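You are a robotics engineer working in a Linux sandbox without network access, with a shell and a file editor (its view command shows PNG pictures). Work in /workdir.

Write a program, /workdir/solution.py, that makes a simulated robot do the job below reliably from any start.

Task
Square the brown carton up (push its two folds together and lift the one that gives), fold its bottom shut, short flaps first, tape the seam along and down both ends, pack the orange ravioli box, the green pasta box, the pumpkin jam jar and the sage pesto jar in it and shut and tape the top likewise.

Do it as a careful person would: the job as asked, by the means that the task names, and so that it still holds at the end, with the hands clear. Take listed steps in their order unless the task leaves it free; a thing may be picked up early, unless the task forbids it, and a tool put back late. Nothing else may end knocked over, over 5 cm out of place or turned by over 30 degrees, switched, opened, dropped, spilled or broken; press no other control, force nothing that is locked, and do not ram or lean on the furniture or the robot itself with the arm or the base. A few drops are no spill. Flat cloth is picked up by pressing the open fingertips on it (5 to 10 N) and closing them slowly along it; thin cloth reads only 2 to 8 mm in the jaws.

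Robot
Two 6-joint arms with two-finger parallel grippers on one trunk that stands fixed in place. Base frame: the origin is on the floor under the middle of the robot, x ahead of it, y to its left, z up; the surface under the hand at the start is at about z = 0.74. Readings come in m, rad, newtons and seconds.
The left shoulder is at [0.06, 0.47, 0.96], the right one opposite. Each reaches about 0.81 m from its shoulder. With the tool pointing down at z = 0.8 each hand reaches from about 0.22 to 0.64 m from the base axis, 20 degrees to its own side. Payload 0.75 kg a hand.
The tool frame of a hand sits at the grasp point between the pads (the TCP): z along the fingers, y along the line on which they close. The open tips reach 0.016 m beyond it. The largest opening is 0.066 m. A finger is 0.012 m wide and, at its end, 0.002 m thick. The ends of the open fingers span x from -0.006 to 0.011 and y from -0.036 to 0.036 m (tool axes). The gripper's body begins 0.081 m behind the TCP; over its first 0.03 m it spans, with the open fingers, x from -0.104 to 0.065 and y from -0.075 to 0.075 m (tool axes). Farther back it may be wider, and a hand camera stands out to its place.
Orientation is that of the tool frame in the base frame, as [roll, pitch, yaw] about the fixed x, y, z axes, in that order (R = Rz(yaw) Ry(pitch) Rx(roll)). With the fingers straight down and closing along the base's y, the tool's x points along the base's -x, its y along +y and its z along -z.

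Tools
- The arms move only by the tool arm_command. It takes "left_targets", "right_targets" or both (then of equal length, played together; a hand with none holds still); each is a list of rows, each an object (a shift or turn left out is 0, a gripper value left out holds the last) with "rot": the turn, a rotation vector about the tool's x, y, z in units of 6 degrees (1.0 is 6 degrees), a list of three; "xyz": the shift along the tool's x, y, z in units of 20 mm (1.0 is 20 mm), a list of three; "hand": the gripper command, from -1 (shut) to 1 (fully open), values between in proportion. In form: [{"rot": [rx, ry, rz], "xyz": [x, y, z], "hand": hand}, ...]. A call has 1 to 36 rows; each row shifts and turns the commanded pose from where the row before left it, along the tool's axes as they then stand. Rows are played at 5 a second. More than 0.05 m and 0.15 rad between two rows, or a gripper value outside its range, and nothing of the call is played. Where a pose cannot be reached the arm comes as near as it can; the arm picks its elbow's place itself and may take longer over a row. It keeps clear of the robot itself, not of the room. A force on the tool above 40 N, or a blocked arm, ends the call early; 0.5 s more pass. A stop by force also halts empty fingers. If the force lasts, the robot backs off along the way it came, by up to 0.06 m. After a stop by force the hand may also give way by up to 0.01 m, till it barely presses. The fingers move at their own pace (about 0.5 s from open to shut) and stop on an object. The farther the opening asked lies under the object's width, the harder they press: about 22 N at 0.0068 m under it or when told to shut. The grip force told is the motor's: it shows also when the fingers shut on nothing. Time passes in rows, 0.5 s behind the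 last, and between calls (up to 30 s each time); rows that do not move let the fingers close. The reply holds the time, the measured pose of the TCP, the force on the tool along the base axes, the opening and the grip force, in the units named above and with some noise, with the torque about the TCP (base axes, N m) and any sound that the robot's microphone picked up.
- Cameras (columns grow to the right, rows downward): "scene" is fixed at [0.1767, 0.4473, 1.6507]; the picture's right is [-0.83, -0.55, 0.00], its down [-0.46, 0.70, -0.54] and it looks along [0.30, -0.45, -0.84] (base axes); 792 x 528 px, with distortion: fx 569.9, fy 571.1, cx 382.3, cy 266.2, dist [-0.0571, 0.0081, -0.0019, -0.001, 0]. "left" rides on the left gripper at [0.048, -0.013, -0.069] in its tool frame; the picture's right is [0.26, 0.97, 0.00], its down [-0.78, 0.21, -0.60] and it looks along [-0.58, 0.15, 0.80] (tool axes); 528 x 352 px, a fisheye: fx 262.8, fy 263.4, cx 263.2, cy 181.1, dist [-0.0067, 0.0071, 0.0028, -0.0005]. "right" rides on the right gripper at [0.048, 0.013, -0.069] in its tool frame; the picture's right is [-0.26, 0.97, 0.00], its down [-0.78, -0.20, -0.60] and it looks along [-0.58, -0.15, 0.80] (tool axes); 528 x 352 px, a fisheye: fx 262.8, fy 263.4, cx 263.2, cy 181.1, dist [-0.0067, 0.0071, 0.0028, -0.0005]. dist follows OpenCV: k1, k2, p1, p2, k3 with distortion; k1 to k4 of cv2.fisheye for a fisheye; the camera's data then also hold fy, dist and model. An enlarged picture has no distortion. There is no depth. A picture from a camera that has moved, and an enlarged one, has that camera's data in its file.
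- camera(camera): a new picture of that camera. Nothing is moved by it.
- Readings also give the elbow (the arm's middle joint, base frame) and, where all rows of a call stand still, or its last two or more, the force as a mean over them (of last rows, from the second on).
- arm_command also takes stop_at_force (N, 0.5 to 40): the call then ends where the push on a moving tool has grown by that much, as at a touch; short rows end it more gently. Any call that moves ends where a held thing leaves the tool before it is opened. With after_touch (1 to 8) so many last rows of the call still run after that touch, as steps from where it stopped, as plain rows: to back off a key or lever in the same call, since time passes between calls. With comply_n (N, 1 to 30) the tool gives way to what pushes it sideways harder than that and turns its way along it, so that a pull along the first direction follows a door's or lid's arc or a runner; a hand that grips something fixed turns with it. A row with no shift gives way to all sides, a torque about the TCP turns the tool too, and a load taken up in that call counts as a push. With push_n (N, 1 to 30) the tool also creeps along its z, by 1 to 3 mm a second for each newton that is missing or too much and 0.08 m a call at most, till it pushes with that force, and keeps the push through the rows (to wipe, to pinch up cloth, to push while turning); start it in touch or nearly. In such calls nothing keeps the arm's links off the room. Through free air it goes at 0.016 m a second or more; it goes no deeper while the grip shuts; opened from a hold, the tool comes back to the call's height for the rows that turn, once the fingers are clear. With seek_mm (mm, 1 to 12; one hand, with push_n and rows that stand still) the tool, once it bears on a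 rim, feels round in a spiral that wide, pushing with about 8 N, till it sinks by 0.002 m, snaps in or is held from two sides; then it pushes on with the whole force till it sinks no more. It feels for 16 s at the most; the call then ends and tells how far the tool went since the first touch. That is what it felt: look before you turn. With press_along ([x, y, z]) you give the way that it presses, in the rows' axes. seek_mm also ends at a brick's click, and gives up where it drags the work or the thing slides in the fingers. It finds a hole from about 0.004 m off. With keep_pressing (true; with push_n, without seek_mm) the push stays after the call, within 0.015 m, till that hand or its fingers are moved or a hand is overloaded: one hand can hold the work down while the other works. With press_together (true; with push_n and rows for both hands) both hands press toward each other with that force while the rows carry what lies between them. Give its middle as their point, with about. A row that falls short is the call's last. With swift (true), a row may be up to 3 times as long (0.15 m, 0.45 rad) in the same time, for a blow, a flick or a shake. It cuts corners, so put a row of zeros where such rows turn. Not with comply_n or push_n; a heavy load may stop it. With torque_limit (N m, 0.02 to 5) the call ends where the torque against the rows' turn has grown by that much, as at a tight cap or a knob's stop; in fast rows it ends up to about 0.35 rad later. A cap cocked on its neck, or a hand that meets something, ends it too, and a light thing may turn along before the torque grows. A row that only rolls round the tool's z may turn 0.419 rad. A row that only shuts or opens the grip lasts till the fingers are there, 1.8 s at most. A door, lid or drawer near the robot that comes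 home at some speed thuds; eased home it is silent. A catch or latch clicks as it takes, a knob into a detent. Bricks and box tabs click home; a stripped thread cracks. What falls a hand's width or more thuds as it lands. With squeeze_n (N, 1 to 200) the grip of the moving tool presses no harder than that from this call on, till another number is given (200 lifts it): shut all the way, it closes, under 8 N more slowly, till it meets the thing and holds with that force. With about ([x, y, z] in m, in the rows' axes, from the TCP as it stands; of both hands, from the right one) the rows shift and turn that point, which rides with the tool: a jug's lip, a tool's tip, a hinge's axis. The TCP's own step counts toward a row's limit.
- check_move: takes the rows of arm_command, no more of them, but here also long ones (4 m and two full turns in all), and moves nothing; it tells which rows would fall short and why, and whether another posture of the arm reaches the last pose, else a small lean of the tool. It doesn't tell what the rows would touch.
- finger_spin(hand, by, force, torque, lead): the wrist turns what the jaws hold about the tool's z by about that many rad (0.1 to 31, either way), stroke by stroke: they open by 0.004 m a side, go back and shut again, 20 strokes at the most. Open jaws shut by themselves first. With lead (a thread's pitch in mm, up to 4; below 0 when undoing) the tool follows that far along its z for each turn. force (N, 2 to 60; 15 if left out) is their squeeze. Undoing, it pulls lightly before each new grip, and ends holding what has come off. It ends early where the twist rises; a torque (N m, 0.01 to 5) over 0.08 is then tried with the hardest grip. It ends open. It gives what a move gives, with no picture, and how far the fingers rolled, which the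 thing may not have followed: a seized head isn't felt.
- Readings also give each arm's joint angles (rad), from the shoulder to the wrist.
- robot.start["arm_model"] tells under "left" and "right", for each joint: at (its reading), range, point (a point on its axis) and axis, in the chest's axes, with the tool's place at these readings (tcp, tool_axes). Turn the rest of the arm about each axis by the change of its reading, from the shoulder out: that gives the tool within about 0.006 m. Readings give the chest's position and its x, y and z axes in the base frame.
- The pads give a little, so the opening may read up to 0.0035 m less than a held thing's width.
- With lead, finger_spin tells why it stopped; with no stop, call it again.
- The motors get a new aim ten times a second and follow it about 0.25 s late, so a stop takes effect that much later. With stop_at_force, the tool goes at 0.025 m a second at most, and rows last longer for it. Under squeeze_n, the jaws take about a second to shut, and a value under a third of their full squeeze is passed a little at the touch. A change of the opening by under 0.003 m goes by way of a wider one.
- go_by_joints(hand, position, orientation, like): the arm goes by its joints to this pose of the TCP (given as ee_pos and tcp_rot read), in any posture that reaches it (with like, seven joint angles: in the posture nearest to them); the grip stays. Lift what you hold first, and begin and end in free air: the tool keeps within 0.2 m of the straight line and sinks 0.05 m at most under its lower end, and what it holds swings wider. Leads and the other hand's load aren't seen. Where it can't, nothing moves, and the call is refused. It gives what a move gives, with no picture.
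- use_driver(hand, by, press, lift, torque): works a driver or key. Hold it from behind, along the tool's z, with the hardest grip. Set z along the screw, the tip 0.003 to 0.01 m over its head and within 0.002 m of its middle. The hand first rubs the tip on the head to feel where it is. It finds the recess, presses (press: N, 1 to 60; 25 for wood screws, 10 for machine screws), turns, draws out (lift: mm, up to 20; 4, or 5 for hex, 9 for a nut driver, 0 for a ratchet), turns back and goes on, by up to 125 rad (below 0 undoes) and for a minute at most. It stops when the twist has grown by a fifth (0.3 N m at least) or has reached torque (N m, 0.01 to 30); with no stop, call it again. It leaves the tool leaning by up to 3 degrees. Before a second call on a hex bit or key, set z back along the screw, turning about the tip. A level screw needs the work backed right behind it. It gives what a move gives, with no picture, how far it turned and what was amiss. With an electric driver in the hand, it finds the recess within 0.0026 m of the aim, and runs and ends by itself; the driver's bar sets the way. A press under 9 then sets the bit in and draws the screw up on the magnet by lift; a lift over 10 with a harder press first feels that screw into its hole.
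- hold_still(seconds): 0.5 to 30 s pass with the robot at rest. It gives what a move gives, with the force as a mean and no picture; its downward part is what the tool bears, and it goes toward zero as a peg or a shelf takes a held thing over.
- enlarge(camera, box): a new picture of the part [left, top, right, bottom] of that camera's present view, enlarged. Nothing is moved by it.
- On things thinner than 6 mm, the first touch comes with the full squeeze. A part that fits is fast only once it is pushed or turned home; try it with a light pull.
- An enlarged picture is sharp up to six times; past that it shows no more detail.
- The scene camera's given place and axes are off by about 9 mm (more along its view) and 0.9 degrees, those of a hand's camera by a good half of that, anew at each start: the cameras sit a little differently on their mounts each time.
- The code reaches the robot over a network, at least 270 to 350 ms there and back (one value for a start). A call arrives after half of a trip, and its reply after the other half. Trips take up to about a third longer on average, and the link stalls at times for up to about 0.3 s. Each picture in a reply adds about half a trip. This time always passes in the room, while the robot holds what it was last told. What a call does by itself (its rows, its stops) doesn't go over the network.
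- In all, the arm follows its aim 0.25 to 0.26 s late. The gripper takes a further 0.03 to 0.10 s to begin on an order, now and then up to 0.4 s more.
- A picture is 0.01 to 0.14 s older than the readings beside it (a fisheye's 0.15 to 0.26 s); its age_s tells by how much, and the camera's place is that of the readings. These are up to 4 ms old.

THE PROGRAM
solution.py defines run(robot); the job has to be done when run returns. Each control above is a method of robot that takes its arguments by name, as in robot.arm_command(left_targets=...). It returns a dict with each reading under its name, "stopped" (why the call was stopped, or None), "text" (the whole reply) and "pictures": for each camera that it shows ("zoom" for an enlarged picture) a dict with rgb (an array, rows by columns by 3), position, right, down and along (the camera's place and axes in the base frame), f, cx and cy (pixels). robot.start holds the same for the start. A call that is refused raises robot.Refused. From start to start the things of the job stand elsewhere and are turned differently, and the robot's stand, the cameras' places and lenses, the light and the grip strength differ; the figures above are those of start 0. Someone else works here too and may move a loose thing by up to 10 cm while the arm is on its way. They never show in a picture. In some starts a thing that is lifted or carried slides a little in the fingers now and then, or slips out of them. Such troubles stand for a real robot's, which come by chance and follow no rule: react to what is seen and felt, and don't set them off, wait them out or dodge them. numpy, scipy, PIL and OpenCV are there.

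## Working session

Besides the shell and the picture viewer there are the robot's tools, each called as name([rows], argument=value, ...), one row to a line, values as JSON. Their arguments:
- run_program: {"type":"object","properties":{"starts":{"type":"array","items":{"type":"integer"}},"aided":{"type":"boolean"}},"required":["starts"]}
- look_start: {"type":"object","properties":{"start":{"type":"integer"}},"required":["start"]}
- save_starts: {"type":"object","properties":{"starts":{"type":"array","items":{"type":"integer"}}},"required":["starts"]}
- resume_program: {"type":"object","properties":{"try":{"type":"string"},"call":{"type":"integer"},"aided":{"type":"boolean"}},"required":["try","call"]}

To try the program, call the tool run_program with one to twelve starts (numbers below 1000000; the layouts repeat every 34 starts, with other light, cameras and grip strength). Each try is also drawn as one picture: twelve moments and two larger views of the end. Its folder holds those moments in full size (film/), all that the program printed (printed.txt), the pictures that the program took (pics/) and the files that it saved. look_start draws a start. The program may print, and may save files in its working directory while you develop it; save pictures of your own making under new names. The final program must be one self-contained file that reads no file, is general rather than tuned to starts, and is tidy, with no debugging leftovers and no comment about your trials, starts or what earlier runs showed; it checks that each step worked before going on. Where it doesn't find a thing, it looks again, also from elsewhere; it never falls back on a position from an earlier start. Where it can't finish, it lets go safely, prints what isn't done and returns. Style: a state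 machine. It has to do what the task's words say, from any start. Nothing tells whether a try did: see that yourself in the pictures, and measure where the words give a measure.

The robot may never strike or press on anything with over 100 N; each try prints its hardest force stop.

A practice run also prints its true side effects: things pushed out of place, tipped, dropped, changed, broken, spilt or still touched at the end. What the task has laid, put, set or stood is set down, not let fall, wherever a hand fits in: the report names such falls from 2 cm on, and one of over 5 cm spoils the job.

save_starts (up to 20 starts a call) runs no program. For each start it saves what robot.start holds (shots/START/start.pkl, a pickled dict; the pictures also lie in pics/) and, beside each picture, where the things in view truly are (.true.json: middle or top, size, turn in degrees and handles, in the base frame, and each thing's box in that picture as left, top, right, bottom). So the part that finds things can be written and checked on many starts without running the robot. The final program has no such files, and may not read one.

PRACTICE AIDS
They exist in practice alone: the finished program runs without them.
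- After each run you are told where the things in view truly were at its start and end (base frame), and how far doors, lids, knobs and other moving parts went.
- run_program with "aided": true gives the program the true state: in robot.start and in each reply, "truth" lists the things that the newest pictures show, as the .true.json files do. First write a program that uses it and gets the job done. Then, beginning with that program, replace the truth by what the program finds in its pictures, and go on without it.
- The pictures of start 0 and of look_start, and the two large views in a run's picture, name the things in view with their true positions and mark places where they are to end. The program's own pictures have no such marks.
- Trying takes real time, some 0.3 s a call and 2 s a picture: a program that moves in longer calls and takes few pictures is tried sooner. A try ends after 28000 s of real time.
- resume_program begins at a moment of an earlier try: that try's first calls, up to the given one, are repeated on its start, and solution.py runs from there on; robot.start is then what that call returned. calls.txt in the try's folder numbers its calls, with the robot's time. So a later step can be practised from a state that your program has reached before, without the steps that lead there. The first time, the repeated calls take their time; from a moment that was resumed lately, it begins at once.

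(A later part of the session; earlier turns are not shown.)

```bash
cd /workdir && ls -la . src dev
```

```text
.:
total 104
drwxr-xr-x 10 agent agent  4096 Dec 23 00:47 .
drwxr-xr-x 22 root  root   4096 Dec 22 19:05 ..
drwxr-xr-x  2 agent agent  4096 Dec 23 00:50 __pycache__
drwxr-xr-x  2 agent agent  4096 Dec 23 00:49 dev
-rwxr-xr-x  1 agent agent   970 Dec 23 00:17 mk
-rwxr-xr-x  1 agent agent   275 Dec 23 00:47 o
drwxr-xr-x  2 agent agent  4096 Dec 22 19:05 pics
drwxr-xr-x 58 agent agent  4096 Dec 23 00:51 runs
drwxr-xr-x 36 agent agent  4096 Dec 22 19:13 shots
-rw-r--r--  1 agent agent 46512 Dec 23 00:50 solution.py
drwxr-xr-x  2 agent agent  4096 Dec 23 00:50 src
drwxr-xr-x  3 agent agent  4096 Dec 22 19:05 start0
drwxr-xr-x  2 agent agent  4096 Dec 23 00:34 tmp

dev:
total 160
drwxr-xr-x  2 agent agent  4096 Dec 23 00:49 .
drwxr-xr-x 10 agent agent  4096 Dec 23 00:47 ..
-rw-r--r--  1 agent agent  5068 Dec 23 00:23 aid.py
-rw-r--r--  1 agent agent   837 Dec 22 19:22 e1.py
-rw-r--r--  1 agent agent   540 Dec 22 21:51 e10.py
-rw-r--r--  1 agent agent  2343 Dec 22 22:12 e11.py
-rw-r--r--  1 agent agent   506 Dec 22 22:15 e12.py
-rw-r--r--  1 agent agent  1048 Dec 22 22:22 e13.py
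-rw-r--r--  1 agent agent  1321 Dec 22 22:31 e14.py
-rw-r--r--  1 agent agent   239 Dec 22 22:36 e15.py
-rw-r--r--  1 agent agent  1125 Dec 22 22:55 e16.py
-rw-r--r--  1 agent agent  1165 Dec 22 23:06 e17.py
-rw-r--r--  1 agent agent   721 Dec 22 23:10 e18.py
-rw-r--r--  1 agent agent   985 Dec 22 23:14 e19.py
-rw-r--r--  1 agent agent   825 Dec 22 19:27 e2.py
-rw-r--r--  1 agent agent   972 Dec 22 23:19 e20.py
-rw-r--r--  1 agent agent  1487 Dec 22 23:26 e21.py
-rw-r--r--  1 agent agent   736 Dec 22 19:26 e3.py
-rw-r--r--  1 agent agent   589 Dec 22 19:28 e4.py
-rw-r--r--  1 agent agent  1063 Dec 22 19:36 e5.py
-rw-r--r--  1 agent agent   516 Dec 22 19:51 e6.py
-rw-r--r--  1 agent agent  1037 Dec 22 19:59 e7.py
-rw-r--r--  1 agent agent  2200 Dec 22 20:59 e8.py
-rw-r--r--  1 agent agent  1767 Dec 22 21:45 e9.py
-rw-r--r--  1 agent agent  1996 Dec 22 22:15 erect.py
-rw-r--r--  1 agent agent  3596 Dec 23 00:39 fake.py
-rw-r--r--  1 agent agent   724 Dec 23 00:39 fake_eyes.py
-rw-r--r--  1 agent agent  3248 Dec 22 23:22 flap.py
-rw-r--r--  1 agent agent  1618 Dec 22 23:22 gun.py
-rw-r--r--  1 agent agent  1407 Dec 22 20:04 lay.py
-rw-r--r--  1 agent agent 10857 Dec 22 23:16 lib0.py
-rw-r--r--  1 agent agent   805 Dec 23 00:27 log.py
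-rw-r--r--  1 agent agent   754 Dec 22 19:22 mont.py
-rw-r--r--  1 agent agent   725 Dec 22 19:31 ortho.py
-rw-r--r--  1 agent agent  1117 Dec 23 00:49 pics.py
-rw-r--r--  1 agent agent   821 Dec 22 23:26 reachgun.py
-rw-r--r--  1 agent agent  1392 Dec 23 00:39 truth_eyes.py

src:
total 56
drwxr-xr-x  2 agent agent  4096 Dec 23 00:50 .
drwxr-xr-x 10 agent agent  4096 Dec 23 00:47 ..
-rw-r--r--  1 agent agent 18674 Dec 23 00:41 a_base.py
-rw-r--r--  1 agent agent  4894 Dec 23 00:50 c_moves.py
-rw-r--r--  1 agent agent 16466 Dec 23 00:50 d_job.py
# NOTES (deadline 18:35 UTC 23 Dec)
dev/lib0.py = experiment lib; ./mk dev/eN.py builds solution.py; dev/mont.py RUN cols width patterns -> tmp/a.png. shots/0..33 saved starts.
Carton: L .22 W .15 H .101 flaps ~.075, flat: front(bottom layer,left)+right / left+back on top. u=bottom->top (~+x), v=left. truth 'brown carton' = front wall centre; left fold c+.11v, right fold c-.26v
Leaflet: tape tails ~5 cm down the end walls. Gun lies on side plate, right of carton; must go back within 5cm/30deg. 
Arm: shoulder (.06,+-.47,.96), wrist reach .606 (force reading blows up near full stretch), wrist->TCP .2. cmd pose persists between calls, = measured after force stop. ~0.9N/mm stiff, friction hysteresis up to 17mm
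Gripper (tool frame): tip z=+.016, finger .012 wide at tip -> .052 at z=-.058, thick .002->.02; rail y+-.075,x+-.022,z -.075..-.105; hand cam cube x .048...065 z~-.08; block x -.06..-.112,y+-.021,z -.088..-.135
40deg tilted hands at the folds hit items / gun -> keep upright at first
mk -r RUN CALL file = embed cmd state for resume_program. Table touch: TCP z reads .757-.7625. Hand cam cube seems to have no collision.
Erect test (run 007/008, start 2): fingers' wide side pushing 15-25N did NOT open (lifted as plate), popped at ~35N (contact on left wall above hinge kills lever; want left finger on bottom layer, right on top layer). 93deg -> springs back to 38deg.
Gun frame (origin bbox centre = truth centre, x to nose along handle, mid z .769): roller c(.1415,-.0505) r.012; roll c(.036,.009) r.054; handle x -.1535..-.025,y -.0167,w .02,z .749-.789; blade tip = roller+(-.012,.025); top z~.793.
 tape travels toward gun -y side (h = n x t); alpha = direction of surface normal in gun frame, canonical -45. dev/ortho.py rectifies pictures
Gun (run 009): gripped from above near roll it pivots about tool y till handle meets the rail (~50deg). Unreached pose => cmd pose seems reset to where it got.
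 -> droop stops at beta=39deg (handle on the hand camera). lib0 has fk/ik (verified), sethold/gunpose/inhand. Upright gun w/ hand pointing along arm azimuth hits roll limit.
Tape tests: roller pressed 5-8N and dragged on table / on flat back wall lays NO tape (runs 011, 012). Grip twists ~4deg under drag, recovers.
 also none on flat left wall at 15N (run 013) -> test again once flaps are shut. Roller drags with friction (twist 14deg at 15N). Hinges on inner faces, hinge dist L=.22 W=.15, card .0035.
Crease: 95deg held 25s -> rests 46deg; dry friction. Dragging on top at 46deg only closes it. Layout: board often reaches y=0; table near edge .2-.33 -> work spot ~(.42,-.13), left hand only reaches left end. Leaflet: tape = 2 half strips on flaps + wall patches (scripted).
Rail in lean plane (25deg) lands on jars 11cm away (46N spike). Near items: rail parallel to fold, lean<=25. Long thinking costs real time (check date).
```

```bash
cd /workdir && cat src/a_base.py
```

```text
"""Erect a flat carton, tape its bottom, pack four goods into it and tape its top.

The file has four parts: geometry, the arms, the eyes, and the job's state machine.
Lengths are in metres and forces in newtons; joint angles are in radians, all others in degrees.
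"""
import cv2
import numpy as np
from scipy.optimize import least_squares
from scipy.spatial.transform import Rotation

# ------------------------------------------------------------------------------------ geometry

X, Y, Z = np.eye(3)
NONE = np.zeros(3)
TABLE = 0.74

LENGTH, WIDTH, HEIGHT, FLAP, CARD = 0.22, 0.15, 0.101, 0.075, 0.0035
LYING = TABLE + WIDTH / 2 + CARD            # height of the carton's middle: on a long wall,
ON_FLAPS = TABLE + FLAP + HEIGHT / 2        # on its open top flaps,
UPRIGHT = TABLE + CARD + HEIGHT / 2         # on its shut bottom


class Trouble(Exception):
    """A step did not work."""


def sin(degrees):
    return np.sin(np.radians(degrees))


def cos(degrees):
    return np.cos(np.radians(degrees))


def norm(vector):
    return np.linalg.norm(vector, axis=-1)


def unit(vector):
    return np.asarray(vector, float) / norm(vector)


def level(vector):
    return np.array([vector[0], vector[1], 0.0])


def at_height(point, z):
    return np.array([point[0], point[1], z])


def heading(vector):
    return np.degrees(np.arctan2(vector[1], vector[0]))


def wrap(angle, period=360):
    return (angle + period / 2) % period - period / 2


def mix(a, b, s):
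    return a + (b - a) * s


def ramp(s, begin, end):
    """0 up to begin, 1 from end on, linear between."""
    return float(np.clip((s - begin) / (end - begin), 0, 1))


def rotation(vector):
    return cv2.Rodrigues(np.asarray(vector, float))[0]


def turn(axis, degrees):
    return rotation(unit(axis) * np.radians(degrees))


def turn_between(a, b):
    """Rotation vector, in the axes a, that takes them to the axes b."""
    return Rotation.from_matrix(a.T @ b).as_rotvec()


def tool_axes(along, camera_side):
    along = unit(along)
    x = unit(camera_side - along * (along @ camera_side))
    return np.column_stack([x, np.cross(along, x), along])


def leaning(side, degrees):
    """Tool axes with the wrist leant from upright toward side, the camera under it."""
    return tool_axes(-Z * cos(degrees) - side * sin(degrees), side * cos(degrees) - Z * sin(degrees))


class Place:
    """Middle and heading of a thing: u is its level axis at that heading, v the one to its left."""

    def __init__(self, middle, yaw):
        self.middle = np.array(middle, float)
        self.yaw = float(yaw)
        self.axes = turn(Z, yaw)
        self.u, self.v = self.axes[:, 0], self.axes[:, 1]

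    def point(self, u=0.0, v=0.0, up=0.0):
        return self.middle + self.axes @ [u, v, up]

    def local(self, point):
        return (point - self.middle) @ self.axes

    def toward(self, other, s):
        return Place(mix(self.middle, other.middle, s), mix(self.yaw, other.yaw, s))

    def near(self, other, distance, degrees):
        return norm(level(self.middle - other.middle)) < distance and abs(self.yaw - other.yaw) < degrees


# ---------------------------------------------------------------------------------------- arms

TIP = np.array([0, 0, 0.016])               # the fingertips, in the tool's axes
OPEN = 0.066
WRIST = 0.1997                              # from the wrist to the TCP
FOREARM = 0.3
LONGEST = 0.586                             # from the shoulder to the wrist, short of a straight arm
LEAST_BEND = 0.16
UPPER_ARM = np.array([0.06, 0, 0.3])
LOW = np.array([-3.054, -1.815, 0.035, -3.054, -1.8326, -3.054])
HIGH = np.array([3.054, 1.2217, 3.107, 3.054, 2.199, 3.054])
STIFFNESS = np.array([170, 265, 227, 75, 37, 15.0])                 # N m for each radian of lag
FRICTION = np.array([0.003, 0.015, 0.008, 0.003, 0.005, 0.005])     # lag of a moving joint
FLANGE = turn(Y, -90) @ np.diag([-1.0, 1, -1])
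FAST, EASY, SLOW = 0.04, 0.018, 0.007       # paces: the way made in one row


class Aim:
    """Where a hand's working point is to be, how the tool is turned, the force to put out, and the opening."""

    def __init__(self, point, axes, force=NONE, opening=None):
        self.point, self.axes, self.force = np.array(point, float), axes, np.array(force, float)
        self.opening = opening

    def moved(self, shift, force=NONE):
        return Aim(self.point + shift, self.axes, force, self.opening)

    def opened(self, opening):
        return Aim(self.point, self.axes, self.force, opening)

    def toward(self, other, s):
        axes = self.axes @ rotation(turn_between(self.axes, other.axes) * s)
        return Aim(mix(self.point, other.point, s), axes, mix(self.force, other.force, s), other.opening)


class Arm:
    """One arm: its kinematics, its readings, and what it was last told."""

    def __init__(self, name):
        self.name = name
        self.side = 1 if name == "left" else -1
        self.shoulder = np.array([0.06, 0.47 * self.side, 0.96])
        self.work = TIP                     # the point that aims refer to, in the tool's axes
        self.sag = np.zeros(6)              # lag of the joints that is not friction
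        self.drag = np.zeros(6)             # the way each joint last moved, -1 to 1

    def read(self, reply):
        self.tcp = np.array(reply[self.name + "_ee_pos"])
        self.axes = Rotation.from_euler("xyz", reply[self.name + "_tcp_rot"]).as_matrix()
        self.joints = np.delete(reply[self.name + "_joint angles"], 2)
        self.force = np.array(reply[self.name + "_force"])
        self.opening = reply[self.name + "_grip_width"]

    @property
    def point(self):
        return self.tcp + self.axes @ self.work

    def restart(self):
        """Take the measured pose as the commanded one, as the robot does after a stop."""
        self.sent = (self.tcp, self.axes)
        self.planned = self.joints
        self.aim = Aim(self.point, self.axes)

    def work_at(self, point):
        self.aim = self.aim.moved(self.aim.axes @ (point - self.work), self.aim.force)
        self.work = point

    def chain(self, q):
        """TCP, tool axes, elbow, wrist and the six joint axes at the joint angles q."""
        base = rotation(-self.side * q[0] * Z)
        elbow = self.shoulder + base @ rotation(q[1] * Y) @ UPPER_ARM
        fore = base @ rotation((q[1] + q[2] - np.pi / 2) * Y)
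        wrist = elbow + FOREARM * fore[:, 0]
        rolled = fore @ rotation(-self.side * q[3] * X)
        axes = rolled @ rotation(q[4] * Y) @ rotation(-self.side * q[5] * X) @ FLANGE
        hinges = [-self.side * Z, base[:, 1], base[:, 1], -self.side * fore[:, 0], rolled[:, 1],
                  -self.side * axes[:, 2]]
        return wrist + WRIST * axes[:, 2], axes, elbow, wrist, hinges

    def aim_at(self, q):
        tcp, axes = self.chain(q)[:2]
        return Aim(tcp + axes @ self.work, axes)

    def to_wrist(self, aim):
        return aim.point - aim.axes @ (self.work + WRIST * Z) - self.shoulder

    def stretch(self, aim):
        """Distance of the wrist from the shoulder."""
        return norm(self.to_wrist(aim))

    def forearm(self, aim):
        """The first three joints' angles for an aim, and the forearm's axes."""
        wrist = self.to_wrist(aim)
        upper = norm(UPPER_ARM)
        span = min(norm(wrist), upper + FOREARM - 0.006)
        azimuth = np.arctan2(wrist[1], wrist[0])
        rise = np.arctan2(wrist[2], norm(wrist[:2]))
        up = rise + np.arccos((upper ** 2 + span ** 2 - FOREARM ** 2) / (2 * upper * span))
        shoulder = np.pi / 2 - up - np.arctan2(UPPER_ARM[0], UPPER_ARM[2])
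        pitch = np.arctan2(upper * np.sin(up) - span * np.sin(rise), span * np.cos(rise) - upper * np.cos(up))
        return ([-self.side * azimuth, shoulder, pitch - shoulder + np.pi / 2],
                rotation(azimuth * Z) @ rotation(pitch * Y))

    def eased(self, aim):
        """The aim with the hand leant just so far that neither the elbow nor the wrist is straight."""
        for _ in range(40):
            wrist, fore = self.to_wrist(aim), self.forearm(aim)[1]
            hand = aim.axes[:, 2] @ fore
            if norm(wrist) > LONGEST:
                hinge = np.cross(aim.point - self.shoulder, wrist)
            elif norm(hand[1:]) < LEAST_BEND:
                hinge = np.copysign(1, hand[1]) * fore[:, 2]
            else:
                break
            aim = Aim(aim.point, turn(hinge, 1) @ aim.axes, aim.force, aim.opening)
        return aim

    def postures(self, aim):
        """The joint angles for an aim, with the wrist bent either way."""
        aim = self.eased(aim)
        joints, fore = self.forearm(aim)
        hand = fore.T @ aim.axes @ FLANGE.T
        twist, roll = np.arctan2(hand[1, 0], -hand[2, 0]), np.arctan2(hand[0, 1], hand[0, 2])
        bend = np.arccos(np.clip(hand[0, 0], -1, 1))
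        return [np.array([*joints, -self.side * wrap(twist + flip, 2 * np.pi), sign * bend,
                          -self.side * wrap(roll + flip, 2 * np.pi)]) for flip, sign in ((0, 1), (np.pi, -1))]

    def solve(self, aim, near):
        both = [near + wrap(q - near, 2 * np.pi) for q in self.postures(aim)]
        return min(both, key=lambda q: np.abs(q - near).sum())

    def track(self, aims, q):
        """Joint angles along a row of aims, beginning near q."""
        path = []
        for aim in aims:
            q = self.solve(aim, q)
            path.append(q)

    def room(self, aims, q=None):
        """How far a row of aims keeps the arm from its joints' ends, from straight joints and from its own base."""
        path = self.track(aims, self.postures(aims[0])[0] if q is None else q)
        wrists = np.array([self.to_wrist(aim) for aim in aims])
        return min((path - LOW).min(), (HIGH - path).min(), np.abs(path[:, 4]).min() - 0.2,
                   3 * (norm(wrists[:, :2]).min() - 0.12), 4 * (0.62 - norm(wrists).max()))

    def entry(self, aims):
        """The posture at the first aim from which the others can be followed, the usual one if it will do."""
        usual, flipped = self.postures(aims[0])
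        return flipped if min(self.room(aims, flipped), 0.05) > self.room(aims, usual) + 0.1 else usual

    def jacobian(self, q):
        """How the working point shifts and the tool turns with each joint."""
        tcp, axes, elbow, wrist, hinges = self.chain(q)
        levers = tcp + axes @ self.work - np.array([self.shoulder, self.shoulder, elbow, wrist, wrist, wrist])
        return np.hstack([np.cross(hinges, levers), hinges]).T

    def row(self, q, aim):
        """The next row toward the joint angles q, led by the arm's lag and by the force of the aim."""
        self.drag = np.clip(self.drag + (q - self.planned) / 0.004, -1, 1)
        self.planned, self.aim = q, aim
        led = q + self.sag + FRICTION * self.drag + aim.force @ self.jacobian(q)[:3] / STIFFNESS
        tcp, axes = self.chain(np.clip(led, LOW + 0.01, HIGH - 0.01))[:2]
        shift, spin = self.sent[1].T @ (tcp - self.sent[0]), turn_between(self.sent[1], axes)
        share = 1 / max(1, norm(shift) / 0.049, norm(spin) / 0.148)
        self.sent = (self.sent[0] + self.sent[1] @ shift * share, self.sent[1] @ rotation(spin * share))
        row = {"xyz": (shift * share / 0.02).tolist(), "rot": (np.degrees(spin * share) / 6).tolist()}
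        if aim.opening is not None:
            row["hand"] = float(np.clip(2 * aim.opening / OPEN - 1, -1, 1))
        return row

    def adopt_wrist(self):
        """Near a straight wrist the robot may bend it the other way than planned."""
        if abs(self.joints[3] - self.planned[3]) > np.pi / 2:
            self.planned = self.solve(self.aim, self.joints)
            self.sag[3:] = 0

    def learn(self, gain):
        """Lead the joints further by what the arm fell short of its plan, but not along the force it puts out."""
        goal, weights = self.aim_at(self.planned), np.array([1, 1, 1, 0.2, 0.2, 0.2])
        push = self.aim.force / max(norm(self.aim.force), 1)
        short = goal.point - self.point
        miss = weights * np.concatenate([short - push * (push @ short), self.axes @ turn_between(self.axes, goal.axes)])
        slope = weights[:, None] * self.jacobian(self.planned)
        step = np.linalg.solve(slope.T @ slope + 0.02 ** 2 * np.eye(6), slope.T @ miss)
        self.sag = np.clip(self.sag + gain * step, -0.1, 0.1)


class Rig:
    """Both arms, moved along paths. Where a pair is taken it is (left, right), None for a hand at rest."""

    def __init__(self, robot):
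        self.robot = robot
        self.arms = self.left, self.right = Arm("left"), Arm("right")
        self.sounds = ""
        for arm in self.arms:
            arm.read(robot.start)
            arm.restart()

    def call(self, control, **arguments):
        reply = getattr(self.robot, control)(**arguments)
        if "left_ee_pos" in reply:
            for arm in self.arms:
                arm.read(reply)
        self.sounds += "".join(line for line in reply["text"].splitlines() if line.startswith("heard"))
        return reply

    def wait(self, seconds):
        parts = int(np.ceil(seconds / 30))
        for _ in range(parts):
            self.call("hold_still", seconds=max(0.5, seconds / parts))

    @staticmethod
    def smoothed(paths):
        """The paths with rows added where a joint would turn too fast."""
        joints = {arm: np.array([arm.planned] + [q for q, _ in path]) for arm, path in paths.items()}
        largest = np.max([np.abs(np.diff(q, axis=0)).max(axis=1) for q in joints.values()], axis=0)
        parts = np.maximum(1, np.ceil(largest / 0.17)).astype(int)
        return {arm: [(mix(q[k], q[k + 1], (part + 1) / count), paths[arm][k][1])
                      for k, count in enumerate(parts) for part in range(count)] for arm, q in joints.items()}

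    def play(self, paths, learn=0.0, **options):
        """Play rows of (joint angles, aim) for the arms in paths; False if the robot stopped early."""
        paths = self.smoothed(paths)
        for first in range(0, max(map(len, paths.values())), 36):
            targets = {arm.name + "_targets": [arm.row(*step) for step in path[first:first + 36]]
                       for arm, path in paths.items()}
            reply = self.call("arm_command", **targets, **options)
            if reply["stopped"] or "out of reach" in reply["text"]:
                for arm in paths:
                    arm.restart()
                return False
        for arm in paths:
            arm.adopt_wrist()
            arm.learn(learn)
        return True

    @staticmethod
    def timing(path, pace):
        """The values of s at which to take rows from path(s), a pair of aims for s from 0 to 1."""
        marks = np.linspace(0, 1, 25)
        pairs = [path(s) for s in marks]
        costs = [max(max(norm(b.point - a.point) + norm(b.force - a.force) * 0.0012,
                         norm(turn_between(a.axes, b.axes)) * max(0.2, pace / 0.13))
                     for a, b in zip(*two) if a) for two in zip(pairs, pairs[1:])]
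        spent = np.concatenate([[0], np.cumsum(costs) + 1e-9 * marks[1:]])
        return np.interp(np.linspace(0, spent[-1], max(2, int(np.ceil(spent[-1] / pace))) + 1)[1:], spent, marks)

    def follow(self, path, pace=EASY, **options):
        """Move along path(s), a pair of aims for s from 0 to 1."""
        pairs = [path(s) for s in self.timing(path, pace)]
        return self.play({arm: list(zip(arm.track(aims, arm.planned), aims))
                          for arm, aims in zip(self.arms, zip(*pairs)) if aims[0]}, **options)

    def insist(self, path, parts, pace=EASY, learn=0.7, **options):
        """Follow a path in parts, leading the arms further after each by what a load held them back."""
        return all(self.follow(lambda s: path((part + s) / parts), pace, learn=learn, **options)
                   for part in range(parts))

    def go(self, *pairs, pace=EASY, **options):
        """Move in straight lines through pairs of aims."""
        stops = [[arm.aim if aim else None for arm, aim in zip(self.arms, pairs[0])], *pairs]

        def path(s):
            leg = min(int(s * len(pairs)), len(pairs) - 1)
            return [a and a.toward(b, s * len(pairs) - leg) for a, b in zip(stops[leg], stops[leg + 1])]
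        return self.follow(path, pace, **options)

    def reach(self, *pairs, within=0.003, **options):
        """Move through free air, and make up for what is missing at the end."""
        done = self.go(*pairs, learn=1.0, **options)
        for _ in range(2):
            if done and any(aim and norm(arm.point - aim.point) > within for arm, aim in zip(self.arms, pairs[-1])):
                done = self.go(pairs[-1], learn=0.7)
        return done

    def swing(self, postures, openings=(None, None)):
        """Move through free air by the joints, to a pair of postures."""
        for arm, q in zip(self.arms, postures):
            if q is not None and q[4] * arm.planned[4] < 0:
                self.flip_wrist(arm, q)
        moves = [(arm, arm.planned, q, opening) for arm, q, opening in zip(self.arms, postures, openings)
                 if q is not None]
        marks = self.timing(lambda s: [arm.aim_at(mix(begin, end, s)) for arm, begin, end, _ in moves], FAST)
        return self.play({arm: [(q, arm.aim_at(q).opened(opening)) for q in mix(begin, end, marks[:, None])]
                          for arm, begin, end, opening in moves}, learn=1.0)

    def flip_wrist(self, arm, q):
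        tcp, axes = arm.chain(q)[:2]
        self.call("go_by_joints", hand=arm.name, position=tcp.tolist(), like=np.insert(q, 2, 0).tolist(),
                  orientation=Rotation.from_matrix(axes).as_euler("xyz").tolist())
        arm.restart()
        arm.sent = (tcp, axes)

    def enter(self, *pairs):
        """Swing to the first of some pairs of aims, in postures from which the others can be followed."""
        return self.swing([arm.entry(aims) if aims[0] else None for arm, aims in zip(self.arms, zip(*pairs))],
                          [aim and aim.opening for aim in pairs[0]])

    def grip(self, arm, opening, rows=4, **options):
        return self.play({arm: [(arm.planned, arm.aim.opened(opening))] * rows}, **options)

    def rise(self, z, arms=None, **options):
        """Lift the hands straight up till their working points are no lower than z."""
        pair = [arm.aim.moved(Z * (z - arm.aim.point[2])) if arm in (arms or self.arms) and arm.aim.point[2] < z - 0.005
                else None for arm in self.arms]
        return not any(pair) or self.go(pair, pace=FAST, learn=1.0, **options)
```

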